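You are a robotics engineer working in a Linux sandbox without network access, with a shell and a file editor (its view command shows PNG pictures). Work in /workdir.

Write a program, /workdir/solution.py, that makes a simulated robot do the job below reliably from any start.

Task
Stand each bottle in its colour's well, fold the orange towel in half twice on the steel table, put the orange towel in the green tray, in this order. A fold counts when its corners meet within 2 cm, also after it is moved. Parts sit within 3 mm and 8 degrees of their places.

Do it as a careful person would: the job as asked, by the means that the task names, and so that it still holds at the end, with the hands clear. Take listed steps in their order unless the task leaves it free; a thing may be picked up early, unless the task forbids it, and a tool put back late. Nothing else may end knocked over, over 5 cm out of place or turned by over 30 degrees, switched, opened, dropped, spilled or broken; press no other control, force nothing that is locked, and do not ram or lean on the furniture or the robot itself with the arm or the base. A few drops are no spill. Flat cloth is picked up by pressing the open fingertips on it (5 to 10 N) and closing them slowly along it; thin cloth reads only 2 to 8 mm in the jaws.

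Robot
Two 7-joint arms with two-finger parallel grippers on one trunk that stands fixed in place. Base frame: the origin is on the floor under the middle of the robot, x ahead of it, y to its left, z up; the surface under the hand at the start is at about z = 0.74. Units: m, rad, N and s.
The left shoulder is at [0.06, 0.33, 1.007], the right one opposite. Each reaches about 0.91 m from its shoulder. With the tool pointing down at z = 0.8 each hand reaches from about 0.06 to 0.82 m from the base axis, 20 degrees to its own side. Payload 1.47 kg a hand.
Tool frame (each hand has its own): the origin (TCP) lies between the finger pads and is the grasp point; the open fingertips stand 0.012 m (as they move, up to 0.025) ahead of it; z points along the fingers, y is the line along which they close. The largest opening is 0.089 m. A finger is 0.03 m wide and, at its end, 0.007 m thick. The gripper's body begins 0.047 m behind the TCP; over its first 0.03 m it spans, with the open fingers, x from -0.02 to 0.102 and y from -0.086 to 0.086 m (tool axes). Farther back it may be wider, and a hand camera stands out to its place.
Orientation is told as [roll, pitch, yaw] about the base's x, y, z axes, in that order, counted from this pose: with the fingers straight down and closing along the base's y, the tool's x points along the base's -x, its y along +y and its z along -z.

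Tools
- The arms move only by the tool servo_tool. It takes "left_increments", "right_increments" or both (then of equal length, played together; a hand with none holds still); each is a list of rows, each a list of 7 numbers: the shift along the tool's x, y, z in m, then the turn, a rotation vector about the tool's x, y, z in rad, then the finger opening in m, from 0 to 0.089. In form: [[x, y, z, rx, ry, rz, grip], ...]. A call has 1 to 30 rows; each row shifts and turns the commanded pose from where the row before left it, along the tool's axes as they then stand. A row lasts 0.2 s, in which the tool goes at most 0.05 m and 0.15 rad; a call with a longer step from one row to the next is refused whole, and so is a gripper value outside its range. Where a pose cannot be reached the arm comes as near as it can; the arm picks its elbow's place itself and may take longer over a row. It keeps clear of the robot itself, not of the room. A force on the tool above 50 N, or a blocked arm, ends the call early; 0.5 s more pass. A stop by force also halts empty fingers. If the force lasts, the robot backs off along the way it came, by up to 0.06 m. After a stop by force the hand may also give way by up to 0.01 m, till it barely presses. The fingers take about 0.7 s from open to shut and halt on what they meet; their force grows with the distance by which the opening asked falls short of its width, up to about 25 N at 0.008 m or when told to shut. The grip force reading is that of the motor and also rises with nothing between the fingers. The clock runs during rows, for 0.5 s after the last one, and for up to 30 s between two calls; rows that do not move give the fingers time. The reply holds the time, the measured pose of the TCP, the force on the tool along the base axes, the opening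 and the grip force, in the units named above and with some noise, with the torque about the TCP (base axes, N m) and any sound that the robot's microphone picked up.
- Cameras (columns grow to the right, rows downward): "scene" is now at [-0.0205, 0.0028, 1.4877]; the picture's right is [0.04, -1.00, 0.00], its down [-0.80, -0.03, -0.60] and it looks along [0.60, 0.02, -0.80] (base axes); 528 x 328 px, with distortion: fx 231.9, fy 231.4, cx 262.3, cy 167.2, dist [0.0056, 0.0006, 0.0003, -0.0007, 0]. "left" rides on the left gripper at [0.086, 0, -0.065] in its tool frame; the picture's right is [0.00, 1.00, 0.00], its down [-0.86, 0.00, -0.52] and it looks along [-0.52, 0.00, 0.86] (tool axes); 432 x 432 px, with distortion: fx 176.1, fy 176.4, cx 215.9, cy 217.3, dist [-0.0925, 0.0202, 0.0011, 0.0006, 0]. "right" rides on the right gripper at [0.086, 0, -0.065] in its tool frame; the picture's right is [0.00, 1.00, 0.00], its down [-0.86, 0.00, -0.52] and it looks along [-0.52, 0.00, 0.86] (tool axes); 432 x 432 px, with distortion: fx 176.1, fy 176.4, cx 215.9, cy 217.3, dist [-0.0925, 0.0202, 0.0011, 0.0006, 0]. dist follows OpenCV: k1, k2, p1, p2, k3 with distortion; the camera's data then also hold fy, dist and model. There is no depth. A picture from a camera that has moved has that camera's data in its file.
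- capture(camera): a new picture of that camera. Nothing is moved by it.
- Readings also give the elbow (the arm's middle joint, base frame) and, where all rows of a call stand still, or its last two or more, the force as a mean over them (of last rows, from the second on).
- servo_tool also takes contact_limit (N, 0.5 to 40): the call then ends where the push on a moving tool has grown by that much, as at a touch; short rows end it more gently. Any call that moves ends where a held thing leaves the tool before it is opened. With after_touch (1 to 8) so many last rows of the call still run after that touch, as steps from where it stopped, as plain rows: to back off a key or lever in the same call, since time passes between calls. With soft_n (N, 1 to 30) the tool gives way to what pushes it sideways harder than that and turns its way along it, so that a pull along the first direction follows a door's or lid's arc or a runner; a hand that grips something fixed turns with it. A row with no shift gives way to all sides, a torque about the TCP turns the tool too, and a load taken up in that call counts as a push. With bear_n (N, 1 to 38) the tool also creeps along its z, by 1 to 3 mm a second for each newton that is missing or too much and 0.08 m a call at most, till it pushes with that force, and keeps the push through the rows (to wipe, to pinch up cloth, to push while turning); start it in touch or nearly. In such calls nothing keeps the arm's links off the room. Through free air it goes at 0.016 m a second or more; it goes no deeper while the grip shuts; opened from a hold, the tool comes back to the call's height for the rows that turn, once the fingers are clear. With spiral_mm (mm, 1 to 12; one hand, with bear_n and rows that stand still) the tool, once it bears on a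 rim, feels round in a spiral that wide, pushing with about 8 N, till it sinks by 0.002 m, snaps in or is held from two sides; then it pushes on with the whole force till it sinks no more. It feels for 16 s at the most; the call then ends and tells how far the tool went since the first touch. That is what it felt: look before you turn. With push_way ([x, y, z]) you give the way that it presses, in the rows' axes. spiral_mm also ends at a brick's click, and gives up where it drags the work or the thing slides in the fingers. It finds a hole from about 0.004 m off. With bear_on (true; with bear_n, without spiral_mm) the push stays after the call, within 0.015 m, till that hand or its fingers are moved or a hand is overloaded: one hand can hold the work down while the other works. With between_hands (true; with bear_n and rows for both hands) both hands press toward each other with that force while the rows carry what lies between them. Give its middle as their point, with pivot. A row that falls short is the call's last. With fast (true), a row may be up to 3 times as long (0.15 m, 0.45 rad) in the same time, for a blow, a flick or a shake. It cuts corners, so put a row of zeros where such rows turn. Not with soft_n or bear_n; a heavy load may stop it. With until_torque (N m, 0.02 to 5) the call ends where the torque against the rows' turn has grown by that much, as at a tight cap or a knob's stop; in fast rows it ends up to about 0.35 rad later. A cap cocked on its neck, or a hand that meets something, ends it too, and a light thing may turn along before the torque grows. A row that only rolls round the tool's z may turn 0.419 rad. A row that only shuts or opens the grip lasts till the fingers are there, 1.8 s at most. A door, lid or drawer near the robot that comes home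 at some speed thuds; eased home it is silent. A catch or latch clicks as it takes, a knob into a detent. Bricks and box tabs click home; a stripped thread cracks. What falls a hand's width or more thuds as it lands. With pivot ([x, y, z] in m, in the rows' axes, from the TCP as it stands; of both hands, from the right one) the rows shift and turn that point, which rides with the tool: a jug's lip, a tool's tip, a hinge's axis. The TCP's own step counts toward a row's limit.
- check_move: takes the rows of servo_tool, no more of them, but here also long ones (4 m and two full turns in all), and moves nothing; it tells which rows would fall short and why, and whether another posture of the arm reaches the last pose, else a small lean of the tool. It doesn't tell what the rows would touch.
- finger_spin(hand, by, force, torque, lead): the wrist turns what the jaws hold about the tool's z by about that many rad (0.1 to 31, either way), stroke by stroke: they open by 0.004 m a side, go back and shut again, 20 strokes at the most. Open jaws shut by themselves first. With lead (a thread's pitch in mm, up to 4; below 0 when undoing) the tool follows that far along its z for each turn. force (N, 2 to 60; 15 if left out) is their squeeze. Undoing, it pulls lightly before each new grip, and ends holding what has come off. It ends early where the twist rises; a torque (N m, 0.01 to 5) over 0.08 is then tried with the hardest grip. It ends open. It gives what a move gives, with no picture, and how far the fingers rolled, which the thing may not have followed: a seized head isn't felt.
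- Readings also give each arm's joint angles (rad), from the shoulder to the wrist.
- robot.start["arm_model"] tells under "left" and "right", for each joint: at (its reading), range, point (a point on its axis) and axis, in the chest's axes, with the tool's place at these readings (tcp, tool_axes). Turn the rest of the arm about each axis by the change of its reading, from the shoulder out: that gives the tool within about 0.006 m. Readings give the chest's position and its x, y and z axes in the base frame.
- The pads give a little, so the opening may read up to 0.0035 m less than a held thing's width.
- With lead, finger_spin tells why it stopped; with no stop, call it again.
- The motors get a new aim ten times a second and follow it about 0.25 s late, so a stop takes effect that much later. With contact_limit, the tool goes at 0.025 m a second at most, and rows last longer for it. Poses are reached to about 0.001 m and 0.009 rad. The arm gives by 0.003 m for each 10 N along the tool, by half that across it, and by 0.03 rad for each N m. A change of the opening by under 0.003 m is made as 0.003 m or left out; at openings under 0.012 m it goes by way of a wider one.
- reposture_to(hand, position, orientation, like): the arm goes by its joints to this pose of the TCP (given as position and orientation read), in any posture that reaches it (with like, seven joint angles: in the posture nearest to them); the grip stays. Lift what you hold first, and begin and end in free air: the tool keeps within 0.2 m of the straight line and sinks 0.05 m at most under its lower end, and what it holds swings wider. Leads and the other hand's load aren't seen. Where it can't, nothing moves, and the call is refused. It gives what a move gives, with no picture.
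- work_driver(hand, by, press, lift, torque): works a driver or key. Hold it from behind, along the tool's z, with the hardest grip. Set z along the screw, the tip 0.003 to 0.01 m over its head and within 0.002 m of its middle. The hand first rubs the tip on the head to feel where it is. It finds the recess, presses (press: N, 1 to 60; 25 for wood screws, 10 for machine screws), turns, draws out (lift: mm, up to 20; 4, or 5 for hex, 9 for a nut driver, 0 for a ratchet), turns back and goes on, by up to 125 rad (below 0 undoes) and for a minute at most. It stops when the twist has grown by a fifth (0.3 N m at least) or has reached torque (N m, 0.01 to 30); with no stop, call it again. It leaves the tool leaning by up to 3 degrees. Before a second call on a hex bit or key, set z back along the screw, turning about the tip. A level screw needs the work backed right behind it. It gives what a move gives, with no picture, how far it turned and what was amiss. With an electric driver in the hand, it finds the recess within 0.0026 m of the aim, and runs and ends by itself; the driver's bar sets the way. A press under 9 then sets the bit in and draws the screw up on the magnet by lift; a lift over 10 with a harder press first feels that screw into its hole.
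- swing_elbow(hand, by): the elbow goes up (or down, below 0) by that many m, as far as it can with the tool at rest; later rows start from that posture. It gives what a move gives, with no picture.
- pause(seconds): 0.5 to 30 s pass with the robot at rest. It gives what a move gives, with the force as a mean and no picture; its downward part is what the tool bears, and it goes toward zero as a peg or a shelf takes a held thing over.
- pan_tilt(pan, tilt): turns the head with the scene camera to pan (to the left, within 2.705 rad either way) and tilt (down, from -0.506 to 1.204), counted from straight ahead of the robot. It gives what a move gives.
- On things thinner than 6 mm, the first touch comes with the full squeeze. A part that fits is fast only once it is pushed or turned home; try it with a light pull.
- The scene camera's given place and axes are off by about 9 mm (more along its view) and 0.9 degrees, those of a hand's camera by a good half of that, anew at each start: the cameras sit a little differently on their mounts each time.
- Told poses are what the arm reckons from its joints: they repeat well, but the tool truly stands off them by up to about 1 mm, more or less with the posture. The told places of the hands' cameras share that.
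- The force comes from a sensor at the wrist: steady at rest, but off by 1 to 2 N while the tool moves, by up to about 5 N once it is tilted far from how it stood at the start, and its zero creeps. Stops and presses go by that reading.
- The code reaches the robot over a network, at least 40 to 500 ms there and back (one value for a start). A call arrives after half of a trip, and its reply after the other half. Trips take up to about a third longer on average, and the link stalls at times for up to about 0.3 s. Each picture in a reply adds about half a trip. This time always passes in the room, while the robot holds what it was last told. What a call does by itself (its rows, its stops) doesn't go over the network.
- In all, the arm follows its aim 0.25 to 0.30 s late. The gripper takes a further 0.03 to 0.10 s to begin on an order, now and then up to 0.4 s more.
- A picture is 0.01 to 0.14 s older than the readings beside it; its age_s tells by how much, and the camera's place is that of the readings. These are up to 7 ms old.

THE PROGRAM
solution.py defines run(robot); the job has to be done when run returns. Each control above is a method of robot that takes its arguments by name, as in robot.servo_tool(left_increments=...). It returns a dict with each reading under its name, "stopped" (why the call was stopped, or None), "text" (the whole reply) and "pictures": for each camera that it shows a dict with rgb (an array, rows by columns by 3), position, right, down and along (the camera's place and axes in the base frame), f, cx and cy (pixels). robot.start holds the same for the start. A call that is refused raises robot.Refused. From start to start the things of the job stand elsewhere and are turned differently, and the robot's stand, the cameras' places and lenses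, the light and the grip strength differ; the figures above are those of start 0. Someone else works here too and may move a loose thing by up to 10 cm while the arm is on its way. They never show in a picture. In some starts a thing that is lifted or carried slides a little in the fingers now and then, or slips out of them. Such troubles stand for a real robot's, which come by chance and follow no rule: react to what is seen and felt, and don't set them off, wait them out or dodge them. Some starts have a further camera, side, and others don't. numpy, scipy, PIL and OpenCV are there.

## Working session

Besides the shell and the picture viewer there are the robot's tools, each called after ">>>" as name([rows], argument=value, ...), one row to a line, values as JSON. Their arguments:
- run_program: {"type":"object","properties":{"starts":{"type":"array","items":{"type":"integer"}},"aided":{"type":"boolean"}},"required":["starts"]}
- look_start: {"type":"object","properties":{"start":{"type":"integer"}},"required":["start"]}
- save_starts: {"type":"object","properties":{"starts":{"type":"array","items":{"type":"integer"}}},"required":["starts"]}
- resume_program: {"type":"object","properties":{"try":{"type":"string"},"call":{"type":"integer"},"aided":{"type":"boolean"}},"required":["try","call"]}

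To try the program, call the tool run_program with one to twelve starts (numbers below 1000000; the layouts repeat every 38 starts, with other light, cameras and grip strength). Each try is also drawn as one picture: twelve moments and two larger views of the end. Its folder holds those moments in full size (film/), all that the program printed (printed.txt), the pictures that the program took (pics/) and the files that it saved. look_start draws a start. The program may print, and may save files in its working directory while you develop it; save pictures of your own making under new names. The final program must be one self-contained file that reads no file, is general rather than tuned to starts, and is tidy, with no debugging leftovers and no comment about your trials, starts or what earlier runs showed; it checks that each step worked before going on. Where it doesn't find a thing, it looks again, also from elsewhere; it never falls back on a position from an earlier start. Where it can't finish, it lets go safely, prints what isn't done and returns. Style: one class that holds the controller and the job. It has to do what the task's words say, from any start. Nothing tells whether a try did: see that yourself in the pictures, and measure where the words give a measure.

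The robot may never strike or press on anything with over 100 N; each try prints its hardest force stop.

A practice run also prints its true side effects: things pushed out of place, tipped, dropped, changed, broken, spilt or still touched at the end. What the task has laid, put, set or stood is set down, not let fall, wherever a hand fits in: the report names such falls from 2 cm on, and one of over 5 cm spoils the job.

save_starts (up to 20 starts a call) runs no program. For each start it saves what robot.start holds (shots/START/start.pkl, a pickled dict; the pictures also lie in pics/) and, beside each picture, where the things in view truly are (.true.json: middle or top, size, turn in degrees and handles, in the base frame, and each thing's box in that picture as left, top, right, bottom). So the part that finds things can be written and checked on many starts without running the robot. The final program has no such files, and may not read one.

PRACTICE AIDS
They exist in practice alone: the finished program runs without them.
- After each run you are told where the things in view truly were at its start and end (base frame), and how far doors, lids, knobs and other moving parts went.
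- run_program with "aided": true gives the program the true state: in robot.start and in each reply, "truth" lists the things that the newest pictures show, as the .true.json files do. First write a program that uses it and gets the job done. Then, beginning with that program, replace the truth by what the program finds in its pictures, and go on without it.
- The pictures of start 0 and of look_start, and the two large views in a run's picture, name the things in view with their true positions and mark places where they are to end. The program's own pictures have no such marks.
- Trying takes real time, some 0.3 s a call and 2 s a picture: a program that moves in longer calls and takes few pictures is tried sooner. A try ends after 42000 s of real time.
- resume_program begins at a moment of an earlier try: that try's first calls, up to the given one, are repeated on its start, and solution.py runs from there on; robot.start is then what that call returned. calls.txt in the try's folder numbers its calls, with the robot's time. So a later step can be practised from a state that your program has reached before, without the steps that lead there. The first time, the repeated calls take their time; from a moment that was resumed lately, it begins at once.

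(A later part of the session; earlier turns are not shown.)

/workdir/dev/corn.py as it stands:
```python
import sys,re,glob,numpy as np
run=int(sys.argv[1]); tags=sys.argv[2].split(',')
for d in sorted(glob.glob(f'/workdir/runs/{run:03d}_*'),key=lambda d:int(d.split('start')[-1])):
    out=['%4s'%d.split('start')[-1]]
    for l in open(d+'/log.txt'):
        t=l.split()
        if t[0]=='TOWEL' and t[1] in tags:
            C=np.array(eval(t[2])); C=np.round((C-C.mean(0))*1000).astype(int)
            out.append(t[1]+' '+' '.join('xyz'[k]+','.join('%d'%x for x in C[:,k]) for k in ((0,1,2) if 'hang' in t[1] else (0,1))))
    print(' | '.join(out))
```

>>> run_program(starts=[37,75,113,151,189,227,265,303,341,379,417,455], aided=true)

```text
start 37: the program ran to its end; ended at 237 s after 103 calls; force stops 0; side effects: none; picture: runs/017_start37/film.png
truly, at the start (base frame, m): red care bottle middle [0.381, 0.258, 0.784], turned -137.0 degrees; yellow care bottle middle [0.709, 0.294, 0.779], turned 113.0 degrees; blue care bottle middle [0.362, 0.386, 0.774], turned -8.0 degrees; green care bottle middle [0.568, 0.355, 0.787], turned -85.0 degrees; white care bottle middle [0.505, 0.244, 0.777], turned -11.0 degrees; purple care bottle middle [0.431, 0.384, 0.782], turned -92.0 degrees; pink care bottle middle [0.626, 0.334, 0.772], turned -13.0 degrees; orange towel middle [0.505, -0.056, 0.741], its own corners [[0.354, -0.269, 0.741], [0.634, -0.275, 0.741], [0.649, 0.147, 0.741], [0.369, 0.154, 0.741]], 100% lying open; steel table top [0.69, -0.05, 0.74], turned -90.0 degrees; tray top [0.587, -0.469, 0.744], turned -102.0 degrees; green tray middle [0.587, -0.469, 0.755], turned -102.0 degrees; leaflet middle [0.822, -0.056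, 0.873], turned -90.0 degrees
truly, at the end (base frame, m): red care bottle middle [0.381, 0.258, 0.784], turned -137.0 degrees; yellow care bottle middle [0.709, 0.294, 0.779], turned 113.0 degrees; blue care bottle middle [0.362, 0.386, 0.774], turned -8.0 degrees; green care bottle middle [0.568, 0.355, 0.787], turned -85.0 degrees; white care bottle middle [0.505, 0.244, 0.777], turned -11.0 degrees; purple care bottle middle [0.431, 0.384, 0.782], turned -92.0 degrees; pink care bottle middle [0.626, 0.334, 0.772], turned -13.0 degrees; orange towel middle [0.596, -0.474, 0.749], its own corners [[0.511, -0.388, 0.755], [0.511, -0.389, 0.747], [0.511, -0.394, 0.746], [0.514, -0.392, 0.745]], 27% lying open; steel table top [0.69, -0.05, 0.74], turned -90.0 degrees; tray top [0.587, -0.469, 0.744], turned -102.0 degrees; green tray middle [0.587, -0.469, 0.755], turned -102.0 degrees

start 75: the program ran to its end; ended at 212 s after 112 calls; force stops 0; side effects: none; picture: runs/017_start75/film.png
truly, at the start (base frame, m): red care bottle middle [0.381, 0.258, 0.784], turned -137.0 degrees; yellow care bottle middle [0.709, 0.294, 0.779], turned 113.0 degrees; blue care bottle middle [0.362, 0.386, 0.774], turned -8.0 degrees; green care bottle middle [0.568, 0.355, 0.787], turned -85.0 degrees; white care bottle middle [0.505, 0.244, 0.777], turned -11.0 degrees; purple care bottle middle [0.431, 0.384, 0.782], turned -92.0 degrees; pink care bottle middle [0.626, 0.334, 0.772], turned -13.0 degrees; orange towel middle [0.505, -0.056, 0.741], its own corners [[0.354, -0.269, 0.741], [0.634, -0.275, 0.741], [0.649, 0.147, 0.741], [0.369, 0.154, 0.741]], 100% lying open; steel table top [0.69, -0.05, 0.74], turned -90.0 degrees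; tray top [0.587, -0.469, 0.744], turned -102.0 degrees
truly, at the end (base frame, m): red care bottle middle [0.381, 0.258, 0.784], turned -137.0 degrees; yellow care bottle middle [0.709, 0.294, 0.779], turned 113.0 degrees; blue care bottle middle [0.362, 0.386, 0.774], turned -8.0 degrees; green care bottle middle [0.568, 0.355, 0.787], turned -85.0 degrees; white care bottle middle [0.505, 0.244, 0.777], turned -11.0 degrees; purple care bottle middle [0.431, 0.384, 0.782], turned -92.0 degrees; pink care bottle middle [0.626, 0.334, 0.772], turned -13.0 degrees; orange towel middle [0.607, -0.491, 0.749], its own corners [[0.54, -0.392, 0.751], [0.54, -0.394, 0.748], [0.538, -0.395, 0.746], [0.542, -0.392, 0.745]], 27% lying open; steel table top [0.69, -0.05, 0.74], turned -90.0 degrees; tray top [0.587, -0.469, 0.744], turned -102.0 degrees; green tray middle [0.587, -0.469, 0.755], turned -102.0 degrees

start 113: the program ran to its end; ended at 208 s after 103 calls; force stops 0; side effects: none; picture: runs/017_start113/film.png
truly, at the start (base frame, m): red care bottle middle [0.381, 0.258, 0.784], turned -137.0 degrees; yellow care bottle middle [0.709, 0.294, 0.779], turned 113.0 degrees; blue care bottle middle [0.362, 0.386, 0.774], turned -8.0 degrees; green care bottle middle [0.568, 0.355, 0.787], turned -85.0 degrees; white care bottle middle [0.505, 0.244, 0.777], turned -11.0 degrees; purple care bottle middle [0.431, 0.384, 0.782], turned -92.0 degrees; pink care bottle middle [0.626, 0.334, 0.772], turned -13.0 degrees; orange towel middle [0.505, -0.056, 0.741], its own corners [[0.354, -0.269, 0.741], [0.634, -0.275, 0.741], [0.649, 0.147, 0.741], [0.369, 0.154, 0.741]], 100% lying open; steel table top [0.69, -0.05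, 0.74], turned -90.0 degrees; tray top [0.587, -0.469, 0.744], turned -102.0 degrees; leaflet middle [0.822, -0.056, 0.873], turned -90.0 degrees
truly, at the end (base frame, m): red care bottle middle [0.381, 0.258, 0.784], turned -137.0 degrees; yellow care bottle middle [0.709, 0.294, 0.779], turned 113.0 degrees; blue care bottle middle [0.362, 0.386, 0.774], turned -8.0 degrees; green care bottle middle [0.568, 0.355, 0.787], turned -85.0 degrees; white care bottle middle [0.505, 0.244, 0.777], turned -11.0 degrees; purple care bottle middle [0.431, 0.384, 0.782], turned -92.0 degrees; pink care bottle middle [0.626, 0.334, 0.772], turned -13.0 degrees; orange towel middle [0.597, -0.468, 0.748], its own corners [[0.511, -0.38, 0.749], [0.512, -0.384, 0.748], [0.513, -0.384, 0.746], [0.518, -0.379, 0.745]], 27% lying open; steel table top [0.69, -0.05, 0.74], turned -90.0 degrees; tray top [0.587, -0.469, 0.744], turned -102.0 degrees; green tray middle [0.587, -0.469, 0.755], turned -102.0 degrees

start 151: the program ran to its end; ended at 206 s after 108 calls; force stops 0; side effects: none; picture: runs/017_start151/film.png
truly, at the start (base frame, m): red care bottle middle [0.381, 0.258, 0.784], turned -137.0 degrees; yellow care bottle middle [0.709, 0.294, 0.779], turned 113.0 degrees; blue care bottle middle [0.362, 0.386, 0.774], turned -8.0 degrees; green care bottle middle [0.568, 0.355, 0.787], turned -85.0 degrees; white care bottle middle [0.505, 0.244, 0.777], turned -11.0 degrees; purple care bottle middle [0.431, 0.384, 0.782], turned -92.0 degrees; pink care bottle middle [0.626, 0.334, 0.772], turned -13.0 degrees; orange towel middle [0.505, -0.056, 0.741], its own corners [[0.354, -0.269, 0.741], [0.634, -0.275, 0.741], [0.649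, 0.147, 0.741], [0.369, 0.154, 0.741]], 100% lying open; steel table top [0.69, -0.05, 0.74], turned -90.0 degrees; tray top [0.587, -0.469, 0.744], turned -102.0 degrees; leaflet middle [0.822, -0.056, 0.873], turned -90.0 degrees
truly, at the end (base frame, m): red care bottle middle [0.381, 0.258, 0.784], turned -137.0 degrees; yellow care bottle middle [0.709, 0.294, 0.779], turned 113.0 degrees; blue care bottle middle [0.362, 0.386, 0.774], turned -8.0 degrees; green care bottle middle [0.568, 0.355, 0.787], turned -85.0 degrees; white care bottle middle [0.505, 0.244, 0.777], turned -11.0 degrees; purple care bottle middle [0.431, 0.384, 0.782], turned -92.0 degrees; pink care bottle middle [0.626, 0.334, 0.772], turned -13.0 degrees; orange towel middle [0.594, -0.477, 0.749], its own corners [[0.511, -0.392, 0.75], [0.512, -0.39, 0.748], [0.51, -0.393, 0.746], [0.516, -0.387, 0.745]], 27% lying open; steel table top [0.69, -0.05, 0.74], turned -90.0 degrees; tray top [0.587, -0.469, 0.744], turned -102.0 degrees; green tray middle [0.587, -0.469, 0.755], turned -102.0 degrees

start 189: the program ran to its end; ended at 166 s after 84 calls; force stops 0; side effects: none; picture: runs/017_start189/film.png
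truly, at the start (base frame, m): red care bottle middle [0.381, 0.258, 0.784], turned -137.0 degrees; yellow care bottle middle [0.709, 0.294, 0.779], turned 113.0 degrees; blue care bottle middle [0.362, 0.386, 0.774], turned -8.0 degrees; green care bottle middle [0.568, 0.355, 0.787], turned -85.0 degrees; white care bottle middle [0.505, 0.244, 0.777], turned -11.0 degrees; purple care bottle middle [0.431, 0.384, 0.782], turned -92.0 degrees; pink care bottle middle [0.626, 0.334, 0.772], turned -13.0 degrees; orange towel middle [0.505, -0.056, 0.741], its own corners [[0.354, -0.269, 0.741], [0.634, -0.275, 0.741], [0.649, 0.147, 0.741], [0.369, 0.154, 0.741]], 100% lying open; steel table top [0.69, -0.05, 0.74], turned -90.0 degrees; tray top [0.587, -0.469, 0.744], turned -102.0 degrees
truly, at the end (base frame, m): red care bottle middle [0.381, 0.258, 0.784], turned -137.0 degrees; yellow care bottle middle [0.709, 0.294, 0.779], turned 113.0 degrees; blue care bottle middle [0.362, 0.386, 0.774], turned -8.0 degrees; green care bottle middle [0.568, 0.355, 0.787], turned -85.0 degrees; white care bottle middle [0.505, 0.244, 0.777], turned -11.0 degrees; purple care bottle middle [0.431, 0.384, 0.782], turned -92.0 degrees; pink care bottle middle [0.626, 0.334, 0.772], turned -13.0 degrees; orange towel middle [0.441, 0.037, 0.75], its own corners [[0.511, 0.14, 0.744], [0.512, 0.14, 0.743], [0.509, 0.148, 0.741], [0.431, 0.011, 0.741]], 26% lying open; steel table top [0.69, -0.05, 0.74], turned -90.0 degrees; tray top [0.587, -0.469, 0.744], turned -102.0 degrees; leaflet middle [0.822, -0.056, 0.873], turned -90.0 degrees

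start 227: the program ran to its end; ended at 228 s after 107 calls; force stops 0; side effects: none; picture: runs/017_start227/film.png
truly, at the start (base frame, m): red care bottle middle [0.381, 0.258, 0.784], turned -137.0 degrees; yellow care bottle middle [0.709, 0.294, 0.779], turned 113.0 degrees; blue care bottle middle [0.362, 0.386, 0.774], turned -8.0 degrees; green care bottle middle [0.568, 0.355, 0.787], turned -85.0 degrees; white care bottle middle [0.505, 0.244, 0.777], turned -11.0 degrees; purple care bottle middle [0.431, 0.384, 0.782], turned -92.0 degrees; pink care bottle middle [0.626, 0.334, 0.772], turned -13.0 degrees; orange towel middle [0.505, -0.056, 0.741], its own corners [[0.354, -0.269, 0.741], [0.634, -0.275, 0.741], [0.649, 0.147, 0.741], [0.369, 0.154, 0.741]], 100% lying open; steel table top [0.69, -0.05, 0.74], turned -90.0 degrees; tray top [0.587, -0.469, 0.744], turned -102.0 degrees
truly, at the end (base frame, m): red care bottle middle [0.381, 0.258, 0.784], turned -137.0 degrees; yellow care bottle middle [0.709, 0.294, 0.779], turned 113.0 degrees; blue care bottle middle [0.362, 0.386, 0.774], turned -8.0 degrees; green care bottle middle [0.568, 0.355, 0.787], turned -85.0 degrees; white care bottle middle [0.505, 0.244, 0.777], turned -11.0 degrees; purple care bottle middle [0.431, 0.384, 0.782], turned -92.0 degrees; pink care bottle middle [0.626, 0.334, 0.772], turned -13.0 degrees; orange towel middle [0.598, -0.465, 0.75], its own corners [[0.514, -0.382, 0.749], [0.515, -0.382, 0.747], [0.517, -0.382, 0.746], [0.52, -0.381, 0.745]], 26% lying open; steel table top [0.69, -0.05, 0.74], turned -90.0 degrees; tray top [0.587, -0.469, 0.744], turned -102.0 degrees; green tray middle [0.587, -0.469, 0.755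], turned -102.0 degrees

start 265: the program ran to its end; ended at 191 s after 99 calls; force stops 0; side effects: none; picture: runs/017_start265/film.png
truly, at the start (base frame, m): red care bottle middle [0.381, 0.258, 0.784], turned -137.0 degrees; yellow care bottle middle [0.709, 0.294, 0.779], turned 113.0 degrees; blue care bottle middle [0.362, 0.386, 0.774], turned -8.0 degrees; green care bottle middle [0.568, 0.355, 0.787], turned -85.0 degrees; white care bottle middle [0.505, 0.244, 0.777], turned -11.0 degrees; purple care bottle middle [0.431, 0.384, 0.782], turned -92.0 degrees; pink care bottle middle [0.626, 0.334, 0.772], turned -13.0 degrees; orange towel middle [0.505, -0.056, 0.741], its own corners [[0.354, -0.269, 0.741], [0.634, -0.275, 0.741], [0.649, 0.147, 0.741], [0.369, 0.154, 0.741]], 100% lying open; steel table top [0.69, -0.05, 0.74], turned -90.0 degrees; tray top [0.587, -0.469, 0.744], turned -102.0 degrees; leaflet middle [0.822, -0.056, 0.873], turned -90.0 degrees
truly, at the end (base frame, m): red care bottle middle [0.381, 0.258, 0.784], turned -137.0 degrees; yellow care bottle middle [0.709, 0.294, 0.779], turned 113.0 degrees; blue care bottle middle [0.362, 0.386, 0.774], turned -8.0 degrees; green care bottle middle [0.568, 0.355, 0.787], turned -85.0 degrees; white care bottle middle [0.505, 0.244, 0.777], turned -11.0 degrees; purple care bottle middle [0.431, 0.384, 0.782], turned -92.0 degrees; pink care bottle middle [0.626, 0.334, 0.772], turned -13.0 degrees; orange towel middle [0.608, -0.471, 0.75], its own corners [[0.53, -0.38, 0.752], [0.532, -0.378, 0.746], [0.532, -0.386, 0.746], [0.537, -0.381, 0.745]], 26% lying open; steel table top [0.69, -0.05, 0.74], turned -90.0 degrees; tray top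 [0.587, -0.469, 0.744], turned -102.0 degrees; green tray middle [0.587, -0.469, 0.755], turned -102.0 degrees

start 303: the program ran to its end; ended at 239 s after 112 calls; force stops 0; side effects: none; picture: runs/017_start303/film.png
truly, at the start (base frame, m): red care bottle middle [0.381, 0.258, 0.784], turned -137.0 degrees; yellow care bottle middle [0.709, 0.294, 0.779], turned 113.0 degrees; blue care bottle middle [0.362, 0.386, 0.774], turned -8.0 degrees; green care bottle middle [0.568, 0.355, 0.787], turned -85.0 degrees; white care bottle middle [0.505, 0.244, 0.777], turned -11.0 degrees; purple care bottle middle [0.431, 0.384, 0.782], turned -92.0 degrees; pink care bottle middle [0.626, 0.334, 0.772], turned -13.0 degrees; orange towel middle [0.505, -0.056, 0.741], its own corners [[0.354, -0.269, 0.741], [0.634, -0.275, 0.741], [0.649, 0.147, 0.741], [0.369, 0.154, 0.741]], 100% lying open; steel table top [0.69, -0.05, 0.74], turned -90.0 degrees; tray top [0.587, -0.469, 0.744], turned -102.0 degrees; leaflet middle [0.822, -0.056, 0.873], turned -90.0 degrees
truly, at the end (base frame, m): red care bottle middle [0.381, 0.258, 0.784], turned -137.0 degrees; yellow care bottle middle [0.709, 0.294, 0.779], turned 113.0 degrees; blue care bottle middle [0.362, 0.386, 0.774], turned -8.0 degrees; green care bottle middle [0.568, 0.355, 0.787], turned -85.0 degrees; white care bottle middle [0.505, 0.244, 0.777], turned -11.0 degrees; purple care bottle middle [0.431, 0.384, 0.782], turned -92.0 degrees; pink care bottle middle [0.626, 0.334, 0.772], turned -13.0 degrees; orange towel middle [0.617, -0.473, 0.749], its own corners [[0.529, -0.385, 0.746], [0.535, -0.382, 0.746], [0.535, -0.39, 0.745], [0.548, -0.391, 0.745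]], 27% lying open; steel table top [0.69, -0.05, 0.74], turned -90.0 degrees; tray top [0.587, -0.469, 0.744], turned -102.0 degrees; green tray middle [0.587, -0.469, 0.755], turned -102.0 degrees

start 341: the program ran to its end; ended at 143 s after 65 calls; force stops 0; side effects: none; picture: runs/017_start341/film.png
truly, at the start (base frame, m): red care bottle middle [0.381, 0.258, 0.784], turned -137.0 degrees; yellow care bottle middle [0.709, 0.294, 0.779], turned 113.0 degrees; blue care bottle middle [0.362, 0.386, 0.774], turned -8.0 degrees; green care bottle middle [0.568, 0.355, 0.787], turned -85.0 degrees; white care bottle middle [0.505, 0.244, 0.777], turned -11.0 degrees; purple care bottle middle [0.431, 0.384, 0.782], turned -92.0 degrees; pink care bottle middle [0.626, 0.334, 0.772], turned -13.0 degrees; orange towel middle [0.505, -0.056, 0.741], its own corners [[0.354, -0.269, 0.741], [0.634, -0.275, 0.741], [0.649, 0.147, 0.741], [0.369, 0.154, 0.741]], 100% lying open; steel table top [0.69, -0.05, 0.74], turned -90.0 degrees; tray top [0.587, -0.469, 0.744], turned -102.0 degrees
truly, at the end (base frame, m): red care bottle middle [0.381, 0.258, 0.784], turned -137.0 degrees; yellow care bottle middle [0.709, 0.294, 0.779], turned 113.0 degrees; blue care bottle middle [0.362, 0.386, 0.774], turned -8.0 degrees; green care bottle middle [0.568, 0.355, 0.787], turned -85.0 degrees; white care bottle middle [0.505, 0.244, 0.777], turned -11.0 degrees; purple care bottle middle [0.431, 0.384, 0.782], turned -92.0 degrees; pink care bottle middle [0.626, 0.334, 0.772], turned -13.0 degrees; orange towel middle [0.444, 0.006, 0.747], its own corners [[0.523, 0.04, 0.75], [0.52, 0.049, 0.765], [0.506, 0.104, 0.741],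 [0.513, 0.095, 0.741]], 25% lying open; steel table top [0.69, -0.05, 0.74], turned -90.0 degrees; tray top [0.587, -0.469, 0.744], turned -102.0 degrees; leaflet middle [0.822, -0.056, 0.873], turned -90.0 degrees

start 379: the program ran to its end; ended at 201 s after 103 calls; force stops 0; side effects: none; picture: runs/017_start379/film.png
truly, at the start (base frame, m): red care bottle middle [0.381, 0.258, 0.784], turned -137.0 degrees; yellow care bottle middle [0.709, 0.294, 0.779], turned 113.0 degrees; blue care bottle middle [0.362, 0.386, 0.774], turned -8.0 degrees; green care bottle middle [0.568, 0.355, 0.787], turned -85.0 degrees; white care bottle middle [0.505, 0.244, 0.777], turned -11.0 degrees; purple care bottle middle [0.431, 0.384, 0.782], turned -92.0 degrees; pink care bottle middle [0.626, 0.334, 0.772], turned -13.0 degrees; orange towel middle [0.505, -0.056, 0.741], its own corners [[0.354, -0.269, 0.741], [0.634, -0.275, 0.741], [0.649, 0.147, 0.741], [0.369, 0.154, 0.741]], 100% lying open; steel table top [0.69, -0.05, 0.74], turned -90.0 degrees; tray top [0.587, -0.469, 0.744], turned -102.0 degrees; green tray middle [0.587, -0.469, 0.755], turned -102.0 degrees
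truly, at the end (base frame, m): red care bottle middle [0.381, 0.258, 0.784], turned -137.0 degrees; yellow care bottle middle [0.709, 0.294, 0.779], turned 113.0 degrees; blue care bottle middle [0.362, 0.386, 0.774], turned -8.0 degrees; green care bottle middle [0.568, 0.355, 0.787], turned -85.0 degrees; white care bottle middle [0.505, 0.244, 0.777], turned -11.0 degrees; purple care bottle middle [0.431, 0.384, 0.782], turned -92.0 degrees; pink care bottle middle [0.626, 0.334, 0.772], turned -13.0 degrees; orange towel middle [0.441, 0.027, 0.746], its own corners [[0.505, 0.125, 0.76], [0.499, 0.126, 0.742], [0.503, 0.124, 0.741], [0.517, 0.115, 0.741]], 26% lying open; steel table top [0.69, -0.05, 0.74], turned -90.0 degrees; tray top [0.587, -0.469, 0.744], turned -102.0 degrees; leaflet middle [0.822, -0.056, 0.873], turned -90.0 degrees

start 417: the program ran to its end; ended at 239 s after 106 calls; force stops 0; side effects: none; picture: runs/017_start417/film.png
truly, at the start (base frame, m): red care bottle middle [0.381, 0.258, 0.784], turned -137.0 degrees; yellow care bottle middle [0.709, 0.294, 0.779], turned 113.0 degrees; blue care bottle middle [0.362, 0.386, 0.774], turned -8.0 degrees; green care bottle middle [0.568, 0.355, 0.787], turned -85.0 degrees; white care bottle middle [0.505, 0.244, 0.777], turned -11.0 degrees; purple care bottle middle [0.431, 0.384, 0.782], turned -92.0 degrees; pink care bottle middle [0.626, 0.334, 0.772], turned -13.0 degrees; orange towel middle [0.505, -0.056, 0.741], its own corners [[0.354, -0.269, 0.741], [0.634, -0.275, 0.741], [0.649, 0.147, 0.741], [0.369, 0.154, 0.741]], 100% lying open; steel table top [0.69, -0.05, 0.74], turned -90.0 degrees; tray top [0.587, -0.469, 0.744], turned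 -102.0 degrees
truly, at the end (base frame, m): red care bottle middle [0.381, 0.258, 0.784], turned -137.0 degrees; yellow care bottle middle [0.709, 0.294, 0.779], turned 113.0 degrees; blue care bottle middle [0.362, 0.386, 0.774], turned -8.0 degrees; green care bottle middle [0.568, 0.355, 0.787], turned -85.0 degrees; white care bottle middle [0.505, 0.244, 0.777], turned -11.0 degrees; purple care bottle middle [0.431, 0.384, 0.782], turned -92.0 degrees; pink care bottle middle [0.626, 0.334, 0.772], turned -13.0 degrees; orange towel middle [0.59, -0.465, 0.75], its own corners [[0.503, -0.386, 0.754], [0.507, -0.382, 0.749], [0.504, -0.381, 0.745], [0.521, -0.374, 0.745]], 27% lying open; steel table top [0.69, -0.05, 0.74], turned -90.0 degrees; tray top [0.587, -0.469, 0.744], turned -102.0 degrees; green tray middle [0.587, -0.469, 0.755], turned -102.0 degrees

start 455: the program ran to its end; ended at 201 s after 106 calls; force stops 0; side effects: none; picture: runs/017_start455/film.png
truly, at the start (base frame, m): red care bottle middle [0.381, 0.258, 0.784], turned -137.0 degrees; yellow care bottle middle [0.709, 0.294, 0.779], turned 113.0 degrees; blue care bottle middle [0.362, 0.386, 0.774], turned -8.0 degrees; green care bottle middle [0.568, 0.355, 0.787], turned -85.0 degrees; white care bottle middle [0.505, 0.244, 0.777], turned -11.0 degrees; purple care bottle middle [0.431, 0.384, 0.782], turned -92.0 degrees; pink care bottle middle [0.626, 0.334, 0.772], turned -13.0 degrees; orange towel middle [0.505, -0.056, 0.741], its own corners [[0.354, -0.268, 0.741], [0.634, -0.274, 0.741], [0.649, 0.148, 0.741], [0.369, 0.154, 0.741]], 100% lying open; steel table top [0.69, -0.05, 0.74], turned -90.0 degrees; tray top [0.587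, -0.469, 0.744], turned -102.0 degrees; leaflet middle [0.822, -0.056, 0.873], turned -90.0 degrees
truly, at the end (base frame, m): red care bottle middle [0.381, 0.258, 0.784], turned -137.0 degrees; yellow care bottle middle [0.709, 0.294, 0.779], turned 113.0 degrees; blue care bottle middle [0.362, 0.386, 0.774], turned -8.0 degrees; green care bottle middle [0.568, 0.355, 0.787], turned -85.0 degrees; white care bottle middle [0.505, 0.244, 0.777], turned -11.0 degrees; purple care bottle middle [0.431, 0.384, 0.782], turned -92.0 degrees; pink care bottle middle [0.626, 0.334, 0.772], turned -13.0 degrees; orange towel middle [0.61, -0.472, 0.751], its own corners [[0.524, -0.391, 0.747], [0.525, -0.394, 0.746], [0.527, -0.396, 0.745], [0.538, -0.405, 0.745]], 25% lying open; steel table top [0.69, -0.05, 0.74], turned -90.0 degrees; tray top [0.587, -0.469, 0.744], turned -102.0 degrees; green tray middle [0.587, -0.469, 0.755], turned -102.0 degrees
```

```bash
cd /workdir; python3 dev/corn.py 17 free2,free4,free5,free6,free3; for s in 37 75 113 151 189 227 265 303 341 379 417 455; do echo "== $s"; grep -E "CYCLE" runs/017_start$s/log.txt | cut -c1-110; grep -E "TOWEL free[2-6]" runs/017_start$s/log.txt | awk '{printf "%s top %s open %s dmax %s | ", $2,$4,$5,$NF}'; echo; done
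```

```text
  37 | free2 x-4,2,3,0 y-3,2,3,-1 | free4 x-1,2,1,-3 y-3,0,3,0 | free5 x-1,1,0,-1 y-2,0,3,-1 | free6 x2,0,-1,-3 y-1,2,1,-1 | free3 x-1,-1,-1,2 y3,2,-3,-1
  75 | free2 x-5,2,3,2 y-3,1,3,-2 | free4 x-4,3,1,2 y2,-1,3,-4 | free5 x-3,2,0,2 y0,0,3,-2 | free6 x-3,0,0,2 y1,-1,2,-3 | free3 x0,0,-2,2 y1,-1,-2,1
 113 | free2 x-2,-1,1,1 y-3,1,4,-1 | free4 x0,0,-1,1 y-1,-1,4,-1 | free5 x1,-1,-1,1 y-2,-1,4,0 | free6 x1,-2,-2,2 y-1,0,2,-2 | free3 x-3,-2,-1,4 y2,-2,-2,3
 151 | free2 x-5,3,1,1 y-3,2,4,-3 | free4 x-5,4,0,2 y-1,0,3,-2 | free5 x-4,3,-1,2 y-1,-1,4,-1 | free6 x-3,2,-1,3 y-1,-1,4,-3 | free3 x-1,0,-2,4 y-2,1,-3,4
 189 | free2 x-3,1,0,0 y-3,1,3,-2 | free4 x1,2,-2,-1 y-3,-1,4,0 | free5 x1,1,-1,0 y-2,-1,3,-1 | free6 x20,21,18,-60 y30,30,38,-99
 227 | free2 x-4,0,2,0 y-3,2,2,-2 | free4 x-2,2,2,-1 y1,0,2,-2 | free5 x-2,1,0,-1 y0,-1,3,-2 | free6 x2,-2,-1,1 y-17,7,6,3 | free3 x-2,-1,1,4 y0,0,0,1
 265 | free2 x-5,3,2,0 y-3,2,3,-2 | free4 x2,-1,-2,0 y-6,2,4,-1 | free5 x-1,2,0,-2 y-1,-1,3,-2 | free6 x1,0,-2,2 y-3,-1,5,-1 | free3 x-3,-1,-1,4 y1,3,-5,0
 303 | free2 x-3,2,1,1 y-3,2,4,-2 | free4 x-2,2,-1,0 y0,0,2,-2 | free5 x4,5,-3,-4 y3,1,2,-5 | free6 x1,4,-4,-2 y6,-1,1,-7 | free3 x-8,-2,-2,11 y2,5,-3,-4
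 341 | free2 x0,2,0,0 y-5,1,4,-1 | free4 x6,2,-4,-4 y-18,5,9,6 | free5 x7,4,-10,-3 y-32,-23,32,23
 379 | free2 x-4,2,2,2 y-2,1,3,-3 | free4 x-2,2,-1,1 y2,1,1,-4 | free5 x-2,2,-2,2 y3,0,0,-3 | free6 x-7,-2,-1,9 y3,2,-1,-4 | free3 x-1,-7,-3,11 y3,4,2,-7
 417 | free2 x-4,2,2,1 y-3,1,3,-2 | free4 x-1,1,-1,0 y-5,-2,4,2 | free5 x-3,-1,0,2 y-2,-2,5,-1 | free6 x-3,0,1,1 y1,-1,1,-1 | free3 x-6,-2,-5,12 y-5,-1,0,7
 455 | free2 x-4,1,1,1 y-3,2,4,-3 | free4 x0,3,-1,-3 y0,-1,3,-2 | free5 x1,4,0,-4 y4,2,1,-7 | free6 x4,2,4,-9 y5,3,2,-8 | free3 x-4,-3,-1,10 y6,3,1,-9
== 37
CYCLE 4 kind 0 D 0.047 F 6 goal -0.4 rmax 0.35 q 0.058 w 0.0084 ok True [0.846 0.856 0.832 0.821]
CYCLE 5 kind 0 D 0.047 F 8 goal 0.0 rmax 0.35 q 0.07 w 0.0064 ok True [0.849 0.854 0.827 0.822]
CYCLE 6 kind 0 D 0.047 F 8 goal -0.4 rmax 0.2 q 0.058 w 0.0088 ok True [0.846 0.854 0.83  0.824]
CYCLE 3 kind 0 D 0.047 F 10 goal 0.0 rmax 0.35 q 0.058 w 0.008 ok True [0.851 0.849 0.821 0.818]
free2 top 0.765 open 0.27 dmax 10] | free4 top 0.768 open 0.26 dmax 16] | free5 top 0.766 open 0.27 dmax 8] | free6 top 0.768 open 0.26 dmax 17] | free3 top 0.766 open 0.27 dmax 11] | 
== 75
CYCLE 4 kind 1 D 0.047 F 6 goal 0.0 rmax 0.35 q 0.07 w 0.0084 ok True [0.847 0.842 0.829 0.82 ]
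CYCLE 5 kind 1 D 0.047 F 8 goal -0.4 rmax 0.35 q 0.07 w 0.0084 ok True [0.845 0.839 0.826 0.818]
CYCLE 6 kind 1 D 0.047 F 10 goal -0.4 rmax 0.35 q 0.07 w 0.008 ok True [0.847 0.838 0.822 0.814]
CYCLE 3 kind 1 D 0.047 F 8 goal -0.4 rmax 0.35 q 0.058 w 0.008 ok True [0.846 0.848 0.825 0.814]
free2 top 0.769 open 0.27 dmax 11] | free4 top 0.766 open 0.27 dmax 9] | free5 top 0.765 open 0.27 dmax 10] | free6 top 0.766 open 0.27 dmax 12] | free3 top 0.769 open 0.27 dmax 6] | 
== 113
CYCLE 4 kind 2 D 0.047 F 6 goal 0.0 rmax 0.35 q 0.07 w 0.008 ok True [0.848 0.846 0.831 0.822]
CYCLE 5 kind 2 D 0.047 F 8 goal -0.4 rmax 0.2 q 0.058 w 0.0072 ok True [0.848 0.85  0.82  0.814]
CYCLE 6 kind 2 D 0.047 F 10 goal 0.0 rmax 0.35 q 0.058 w 0.0083 ok True [0.849 0.847 0.821 0.813]
CYCLE 3 kind 2 D 0.047 F 8 goal 0.0 rmax 0.2 q 0.07 w 0.0088 ok True [0.844 0.849 0.832 0.818]
free2 top 0.765 open 0.27 dmax 8] | free4 top 0.765 open 0.27 dmax 6] | free5 top 0.764 open 0.27 dmax 7] | free6 top 0.764 open 0.27 dmax 6] | free3 top 0.768 open 0.27 dmax 8] | 
== 151
CYCLE 4 kind 3 D 0.047 F 8 goal 0.0 rmax 0.35 q 0.058 w 0.0076 ok True [0.847 0.851 0.825 0.818]
CYCLE 5 kind 3 D 0.047 F 10 goal -0.4 rmax 0.2 q 0.07 w 0.0083 ok True [0.845 0.845 0.826 0.821]
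CYCLE 6 kind 3 D 0.047 F 8 goal 0.0 rmax 0.35 q 0.07 w 0.0083 ok True [0.845 0.837 0.825 0.816]
CYCLE 3 kind 3 D 0.047 F 8 goal -0.4 rmax 0.2 q 0.058 w 0.0089 ok True [0.847 0.848 0.824 0.814]
free2 top 0.77 open 0.27 dmax 10] | free4 top 0.767 open 0.28 dmax 10] | free5 top 0.765 open 0.27 dmax 13] | free6 top 0.766 open 0.27 dmax 16] | free3 top 0.769 open 0.27 dmax 9] | 
== 189
CYCLE 4 kind 4 D 0.047 F 10 goal 0.0 rmax 0.2 q 0.058 w 0.0071 ok True [0.848 0.85  0.822 0.817]
CYCLE 5 kind 4 D 0.047 F 8 goal -0.4 rmax 0.2 q 0.058 w 0.0084 ok True [0.85  0.851 0.824 0.818]
CYCLE 6 kind 4 D 0.047 F 6 goal 0.0 rmax 0.35 q 0.07 w 0.012 ok True [0.843 0.855 0.838 0.824]
free2 top 0.766 open 0.27 dmax 7] | free4 top 0.766 open 0.26 dmax 18] | free5 top 0.768 open 0.26 dmax 17] | free6 top 0.767 open 0.26 dmax 158] | 
== 227
CYCLE 4 kind 5 D 0.047 F 8 goal 0.0 rmax 0.35 q 0.07 w 0.0083 ok True [0.84  0.847 0.83  0.822]
CYCLE 5 kind 5 D 0.047 F 8 goal 0.0 rmax 0.35 q 0.058 w 0.0076 ok True [0.849 0.85  0.822 0.812]
CYCLE 6 kind 5 D 0.047 F 10 goal -0.4 rmax 0.35 q 0.07 w 0.0063 ok True [0.848 0.846 0.831 0.818]
CYCLE 3 kind 5 D 0.047 F 6 goal -0.4 rmax 0.2 q 0.07 w 0.0092 ok True [0.845 0.819 0.817 0.812]
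free2 top 0.768 open 0.28 dmax 8] | free4 top 0.768 open 0.26 dmax 10] | free5 top 0.766 open 0.26 dmax 11] | free6 top 0.766 open 0.26 dmax 24] | free3 top 0.774 open 0.26 dmax 7] | 
== 265
CYCLE 4 kind 0 D 0.058 F 8 goal 0.0 rmax 0.35 q 0.058 w 0.0136 ok False [0.845 0.832 0.828 0.741]
CYCLE 5 kind 0 D 0.058 F 8 goal -0.4 rmax 0.35 q 0.07 w 0.0047 ok True [0.847 0.847 0.844 0.806]
CYCLE 6 kind 0 D 0.058 F 6 goal -0.4 rmax 0.35 q 0.058 w 0.0124 ok True [0.851 0.848 0.829 0.823]
CYCLE 3 kind 0 D 0.058 F 6 goal 0.0 rmax 0.35 q 0.07 w 0.0059 ok True [0.851 0.841 0.828 0.815]
free2 top 0.77 open 0.27 dmax 10] | free4 top 0.777 open 0.26 dmax 26] | free5 top 0.767 open 0.26 dmax 11] | free6 top 0.767 open 0.26 dmax 19] | free3 top 0.771 open 0.26 dmax 10] | 
== 303
CYCLE 4 kind 1 D 0.058 F 6 goal -0.4 rmax 0.35 q 0.058 w 0.0076 ok True [0.849 0.851 0.824 0.82 ]
CYCLE 5 kind 1 D 0.058 F 8 goal -0.4 rmax 0.35 q 0.058 w 0.0059 ok True [0.852 0.853 0.821 0.816]
CYCLE 6 kind 1 D 0.058 F 10 goal -0.4 rmax 0.35 q 0.07 w 0.0087 ok True [0.825 0.823 0.815 0.811]
CYCLE 3 kind 1 D 0.058 F 6 goal -0.4 rmax 0.35 q 0.07 w 0.0095 ok True [0.823 0.823 0.819 0.813]
free2 top 0.767 open 0.27 dmax 9] | free4 top 0.767 open 0.27 dmax 11] | free5 top 0.761 open 0.26 dmax 15] | free6 top 0.76 open 0.26 dmax 14] | free3 top 0.767 open 0.27 dmax 20] | 
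== 341
CYCLE 4 kind 2 D 0.058 F 8 goal 0.0 rmax 0.35 q 0.058 w 0.0073 ok True [0.847 0.847 0.821 0.817]
CYCLE 5 kind 2 D 0.058 F 8 goal -0.4 rmax 0.35 q 0.058 w 0.0059 ok True [0.857 0.86  0.822 0.816]
free2 top 0.765 open 0.27 dmax 10] | free4 top 0.774 open 0.27 dmax 29] | free5 top 0.77 open 0.25 dmax 67] | 
== 379
CYCLE 4 kind 3 D 0.058 F 6 goal 0.0 rmax 0.2 q 0.058 w 0.012 ok True [0.853 0.826 0.822 0.817]
CYCLE 5 kind 3 D 0.058 F 10 goal -0.4 rmax 0.2 q 0.07 w 0.0092 ok True [0.851 0.813 0.811 0.803]
CYCLE 6 kind 3 D 0.058 F 6 goal -0.4 rmax 0.2 q 0.058 w 0.0076 ok True [0.833 0.829 0.822 0.816]
CYCLE 3 kind 3 D 0.058 F 6 goal -0.4 rmax 0.35 q 0.058 w 0.0108 ok False [0.863 0.823 0.823 0.741]
free2 top 0.767 open 0.27 dmax 9] | free4 top 0.768 open 0.27 dmax 8] | free5 top 0.764 open 0.27 dmax 9] | free6 top 0.766 open 0.27 dmax 18] | free3 top 0.772 open 0.26 dmax 25] | 
== 417
CYCLE 4 kind 4 D 0.058 F 8 goal -0.4 rmax 0.2 q 0.058 w 0.0067 ok True [0.847 0.852 0.823 0.818]
CYCLE 5 kind 4 D 0.058 F 8 goal 0.0 rmax 0.35 q 0.058 w 0.0077 ok True [0.85  0.849 0.82  0.814]
CYCLE 6 kind 4 D 0.058 F 10 goal -0.4 rmax 0.35 q 0.058 w 0.0061 ok True [0.849 0.848 0.818 0.812]
CYCLE 3 kind 4 D 0.058 F 6 goal -0.4 rmax 0.35 q 0.07 w 0.0058 ok True [0.862 0.851 0.83  0.815]
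free2 top 0.766 open 0.27 dmax 9] | free4 top 0.766 open 0.26 dmax 22] | free5 top 0.763 open 0.27 dmax 10] | free6 top 0.768 open 0.26 dmax 25] | free3 top 0.773 open 0.27 dmax 23] | 
== 455
CYCLE 4 kind 5 D 0.058 F 8 goal 0.0 rmax 0.35 q 0.07 w 0.0084 ok True [0.848 0.841 0.83  0.819]
CYCLE 5 kind 5 D 0.058 F 6 goal -0.4 rmax 0.2 q 0.07 w 0.0048 ok True [0.868 0.832 0.817 0.811]
CYCLE 6 kind 5 D 0.058 F 10 goal -0.4 rmax 0.2 q 0.058 w 0.0064 ok True [0.837 0.828 0.821 0.814]
CYCLE 3 kind 5 D 0.058 F 10 goal 0.0 rmax 0.2 q 0.058 w 0.0052 ok True [0.832 0.824 0.821 0.814]
free2 top 0.765 open 0.27 dmax 9] | free4 top 0.768 open 0.26 dmax 15] | free5 top 0.767 open 0.26 dmax 13] | free6 top 0.771 open 0.25 dmax 19] | free3 top 0.777 open 0.25 dmax 20] | 
```

```bash
cd /workdir; cat dev/show.py dev/geo.py dev/t3.py dev/truth.py; sed -n '/def views/,$p' runs/014_start494/solution.py 2>/dev/null | head -80; ls runs/014_start494 shots/0 shots/0/pics
```

```text
import pickle,numpy as np,cv2,sys,glob
# usage: show.py cols run_start[:sel] ...
cols=int(sys.argv[1]); W=min(864,1728//cols); ims=[]
for arg in sys.argv[2:]:
    rs,_,sel=arg.partition('=')
    r,_,st=rs.partition('_')
    run=sorted(glob.glob(f'/workdir/runs/{int(r):03d}_*'+(f'start{st}' if st else '')))[0]
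    num=lambda f:int(f.split('/')[-1].split('_')[0])
    fs=[f for f in sorted(glob.glob(run+'/pics/*.png'),key=lambda f:(num(f),f)) if num(f)]
    if not sel: pass
    elif ':' in sel: fs=fs[slice(*[int(a) if a else None for a in sel.split(':')])]
    else: fs=[f for f in fs if num(f) in map(int,sel.split(','))]
    for f in fs:
        im=cv2.imread(f)
        if im.shape[0]!=im.shape[1]: im=im[20:260,150:390]
        im=cv2.resize(im,(W,W),interpolation=cv2.INTER_CUBIC if W>im.shape[0] else cv2.INTER_AREA)
        cv2.putText(im,st+':'+f.split('/')[-1][:-4],(5,W-8),0,0.6,(255,0,0),2); ims.append(im)
while len(ims)%cols: ims.append(np.zeros_like(ims[0]))
cv2.imwrite('/workdir/dev/a.png',np.vstack([np.hstack(ims[i:i+cols]) for i in range(0,len(ims),cols)]))
import pickle,numpy as np,cv2
from scipy.spatial.transform import Rotation as Rot
from scipy.ndimage import map_coordinates
from scipy.optimize import least_squares
np.set_printoptions(precision=4,suppress=True,linewidth=160)
def cam(p,e=np.zeros(6)):
    A=np.array([p['right'],p['down'],p['along']],float).T
    return np.array(p['position'])+A@e[:3],A@Rot.from_rotvec(e[3:]).as_matrix()
def proj(p,X,e=np.zeros(6)):
    o,A=cam(p,e); c=(X-o)@A; x,y=c[...,0]/c[...,2],c[...,1]/c[...,2]; r=x*x+y*y; k1,k2,p1,p2,_=p['dist']; g=1+k1*r+k2*r*r
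    return np.stack([p['f']*(x*g+2*p1*x*y+p2*(r+2*x*x))+p['cx'],p['fy']*(y*g+p1*(r+2*y*y)+2*p2*x*y)+p['cy']],-1)
def samp(p,uv): return np.stack([map_coordinates(p['rgb'][...,c].astype(float),[uv[...,1],uv[...,0]],order=1,cval=np.nan) for c in range(3)],-1)
def back(p,uv,z,e=np.zeros(6)):
    o,A=cam(p,e); K=np.array([[p['f'],0,p['cx']],[0,p['fy'],p['cy']],[0,0,1.]])
    n=cv2.undistortPointsIter(np.asarray(uv,float).reshape(-1,1,2),K,np.array(p['dist'],float),None,None,(3,20,1e-6)).reshape(-1,2)
    D=np.c_[n,np.ones(len(n))]@A.T
    return o+D*((z-o[2])/D[:,2:])
from geo import *
from scipy.ndimage import gaussian_filter1d
S=pickle.load(open('/workdir/runs/008_start3/shots.pkl','rb'))
D=np.array([.032,.027,.040,.022,.035,.025,.030])
def ring(p,c,r,e,span):
    a=np.linspace(0,2*np.pi,48,endpoint=False); N=np.c_[np.cos(a),np.sin(a),0*a]; t=np.arange(-span,span+1e-9,.00025)
    V=samp(p,proj(p,c+N[:,None]*(r+t)[None,:,None],e)).max(-1); G=-gaussian_filter1d(V,2,axis=1,order=1,mode='nearest')
    ok=np.isfinite(G).all(1); G=np.nan_to_num(G); k=G[:,1:-1].argmax(1)+1; i=np.arange(48); g0,g1,g2=G[i,k-1],G[i,k],G[i,k+1]
    o=t[k]+.00025*.5*(g0-g2)/np.minimum(g0-2*g1+g2,-1e-9); ok&=(g1>2)&(k>1)&(k<len(t)-2)
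    if ok.sum()<30: return None
    f=least_squares(lambda x:(N[ok,:2]@x[:2]+x[2]-o[ok])*1000,np.zeros(3),loss='cauchy',f_scale=.3,x_scale=.001)
    return c+[f.x[0],f.x[1],0],r+f.x[2],(abs(f.fun)<.5).sum()
C=np.c_[np.full(7,.6865),.1135-.0554*np.arange(7),np.full(7,.775)]
E={'right':np.zeros(6),'left':np.array([0,0,-.009,0,0,0.])}
views=[0,1,2,3,4,5,6,7,8,9,14,15,16,19,20]
for it in range(4):
    obs=[]
    for v in views:
        c,p=S[v][:2]
        for k in range(7):
            o,A=cam(p,E[c]); q=(C[k]-o)@A
            if q[2]<.3*np.linalg.norm(q): continue
            x=C[k]; f=None
            for sp in (.006,.004,.003):
                f=ring(p,x,D[k]/2+.008,E[c],sp)
                if f is None: break
                x=f[0]
            if f and f[2]>=36: obs.append((v,k,proj(p,x,E[c]),f[1]))
    def res(x):
        e={'right':x[:6],'left':x[6:12]}; P=x[12:].reshape(7,3)
        return np.r_[np.concatenate([proj(S[v][1],P[k],e[S[v][0]])-uv for v,k,uv,r in obs]),x[:12]/np.tile([.005]*3+[.009]*3,2)*.2]
    f=least_squares(res,np.r_[E['right'],E['left'],C.ravel()],loss='soft_l1',f_scale=.3,x_scale=.001)
    E={'right':f.x[:6],'left':f.x[6:12]}; C=f.x[12:].reshape(7,3)
    print(len(obs),np.sqrt(np.mean(f.fun**2)),E)
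print(C,np.diff(C[:,1]))
print([round(np.median([o[3] for o in obs if o[1]==k])*2000-D[k]*1000,2) for k in range(7)])
R=f.fun[:-12].reshape(-1,2)
for v in views: print(v,np.round(R[[o[0]==v for o in obs]].T,2).tolist())
pickle.dump((E,C),open('cal3.pkl','wb'))
# radial profiles
p=S[1][1]
for k in (1,3,4):
    a=np.linspace(0,2*np.pi,48,endpoint=False); N=np.c_[np.cos(a),np.sin(a),0*a]; t=np.arange(-.002,.0101,.0005)
    print(k,np.nanmedian(samp(p,proj(p,C[k]+N[:,None]*(D[k]/2+t)[None,:,None],E['right'])).max(-1),0).astype(int))
import json,numpy as np
def things(s):
    th={}
    for c in ['scene','left','right']:
        for t in json.load(open(f'/workdir/shots/{s}/pics/000_{c}.true.json'))['things']: th[t['name']]=t
    return th
def views(h,Rk):
    sh=np.array([.06,.33 if h=='left' else -.33,0]); b=Rk-sh; b[2]=0; D=np.linalg.norm(b); b/=D; az=np.arctan2(b[1],b[0]); out=[]
    s=1 if h=='left' else -1
    for bk,z,spin,lean,tilt in [(.3,1.1,0,.54,0),(.16,.98,1.6,.1,.25),(.10,.99,0,.7,0),(.16,.98,-1.6,.45,.25)]:
        R=Rot.from_rotvec(np.cross([0,0,-1],b)*tilt).as_matrix()@tool(az+s*spin,lean)
        c=sh+b*min(D-bk,.66); c[2]=z
        out.append((c-R@[.086,0,-.065],R))
    return out
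def run(robot):
    b=B(robot); b.repost('right',[.42,-.35,1.02],tool(0,.54)); b.snap('right'); b.repost('left',[.36,.38,1.02],tool(0,.54)); b.snap('left')
    th={t['name']:t for s in b.shots for t in s[3]}; tray=th['tray']; tc=np.array(tray['top'])
    lay=min(TRAYS,key=lambda k:np.linalg.norm(tc[:2]-TRAYS[k])); var=[0,4,6,9,10,13,16,19,21,26,29,33].index(lay)
    rng=np.random.default_rng(var+60); J=lambda: np.r_[rng.uniform(-.002,.002,2),0]
    delta=[0,.02,.04][var%3]; w3,depth,roll=[(.045,.025,.5),(.04,.02,.5),(.045,.025,.5),(.042,.025,.4)][var//3]
    print('variant',lay,delta,w3,depth,roll)
    tb=np.array(th['steel table']['top']); Rk=at(tb,.77); edge=tb[0]-.39
    for p,R in [([.46,.50,.98],tool(-.7,.54)),([.52,.25,.98],tool(.6,.54))]: b.move('left',p,R,v=.05,w=.15); b.snap('left')
    for p,R in views('left',Rk): b.move('left',p,R,v=.049,w=.149); b.snap('left')
    b.move('left',[.42,.36,1.0],tool(0),v=.049,w=.149)
    for p,R in views('right',Rk): b.move('right',p,R,v=.049,w=.149); b.snap('right')
    b.move('right',[.36,tb[1],1.04],tool(0,.54),v=.049,w=.149); b.snap('right')
    b.move('right',[.45,-.3,1.0],tool(0)); wall('survey')
    C=b.towel(); c=C.mean(0); K,idx,u,v,a=frame(C)
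    T={'left':((K['NL']+K['FL'])/2-v*.02+J(),tool(a-np.pi/2)),'right':((K['NR']+K['FR'])/2+v*.02+J(),tool(a+np.pi/2))}
    C=hangfold(b,T,.047,.14,-u,-u*.07,tag='1'); wall('fold1')
    e=C.mean(0); p=e-u*(.068-.008)+J(); a+=delta
    b.path('mid',{'left':[([.42,.36,.95],tool(0),None)],'right':[(at(p-u*.08,1.0),tool(a,.54),.089)]}); b.snap('right')
    R=tool(a); h='right'; b.move(h,at(p,.88),R)
    pinch(b,{h:(p,R)},.048,10); b.snap(h); b.towel('pinched2')
    ty=np.radians(tray['yaw']+90); tu=np.array([np.cos(ty),np.sin(ty),0]); tu*=np.sign(tu[0])
    y=max(tc[1]+.14*abs(tu[1])+.11*tu[0]+.10,-.2)
    H=.987; d=np.array([1.,0,0]); l=np.array([0,1.,0]); E=np.array([edge+.215,y,.776])
    b.move(h,at(p,H),R,v=.03)
    R=tool(np.pi/2)
    b.move(h,[edge-.03,y,H],R,v=.03,w=.12); b.towel('hang2')
    b.path('sweep',{h:[([edge-.03,y,.79],R,None),([edge+.03,y,.78],R,None),(E,R,None)]},v=.025)
    b.fingers([h],.028); b.path('up',{h:[(at(E,.83),R,None),(at(E-l*.06,.87),R,w3)]}); b.snap(h); b.towel('free2')
    end,t0,t1=spine(b.shots[-1][1],E,d); print('spine',np.round(np.array([end,t0,t1])*1000))
    Q=regrasp(b,h,E+d*end+l*((t0+t1)/2+.003),d,R,w3,1,depth,roll); b.snap(h)
    b.path('lift',{h:[(at(E-d*.02,.83),Q,None),(at(E-d*.12,H),R,None)]},v=.03)
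    R2=tool(np.arctan2(tu[1],tu[0])+np.pi/2); E2=tc+tu*.09; S=tc+tu*(edge-.03-tc[0])/tu[0]
    far=np.linalg.norm(E2[:2]-[.06,-.33])-.70; R3=rolled(R2,tu,-max(0,far)/.25)
    b.move(h,at(S,H),R2,v=.03,w=.12); b.towel('hang3')
    b.path('lay',{h:[(at(S,.82),R2,None),(at(tc,.81),R2,None),(at(E2-tu*.03,.80),R3,None),(at(E2,.781),R3,None)]},v=.025)
    b.fingers([h],.028)
    b.move(h,at(E2-tu*.01,.86),R3); b.move(h,at(tc-tu*.1,.95),tool(0,.54),.089); b.snap(h); b.towel('free3'); wall('end')
    b.save()
runs/014_start494:
calls.txt
film
film.png
log.txt
pics
printed.txt
shots.pkl
solution.py

shots/0:
pics
start.pkl

shots/0/pics:
000_left.json
000_left.png
000_left.true.json
000_right.json
000_right.png
000_right.true.json
000_scene.json
000_scene.png
000_scene.true.json
```

```bash
cd /workdir; python3 dev/show.py 4 14_start494=0:12 2>&1 || python3 dev/show.py 4 014_start494=0:12
```

```text
Traceback (most recent call last):
  File "/workdir/dev/show.py", line 7, in <module>
    run=sorted(glob.glob(f'/workdir/runs/{int(r):03d}_*'+(f'start{st}' if st else '')))[0]
        ~~~~~~~~~~~~~~~~~~~~~~~~~~~~~~~~~~~~~~~~~~~~~~~~~~~~~~~~~~~~~~~~~~~~~~~~~~~~~~~^^^
IndexError: list index out of rangeTraceback (most recent call last):
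  File "/workdir/dev/show.py", line 7, in <module>
    run=sorted(glob.glob(f'/workdir/runs/{int(r):03d}_*'+(f'start{st}' if st else '')))[0]
        ~~~~~~~~~~~~~~~~~~~~~~~~~~~~~~~~~~~~~~~~~~~~~~~~~~~~~~~~~~~~~~~~~~~~~~~~~~~~~~~^^^
IndexError: list index out of range
```

```bash
cd /workdir; python3 dev/show.py 4 14_494=0:12
```

```text
(no output)
```

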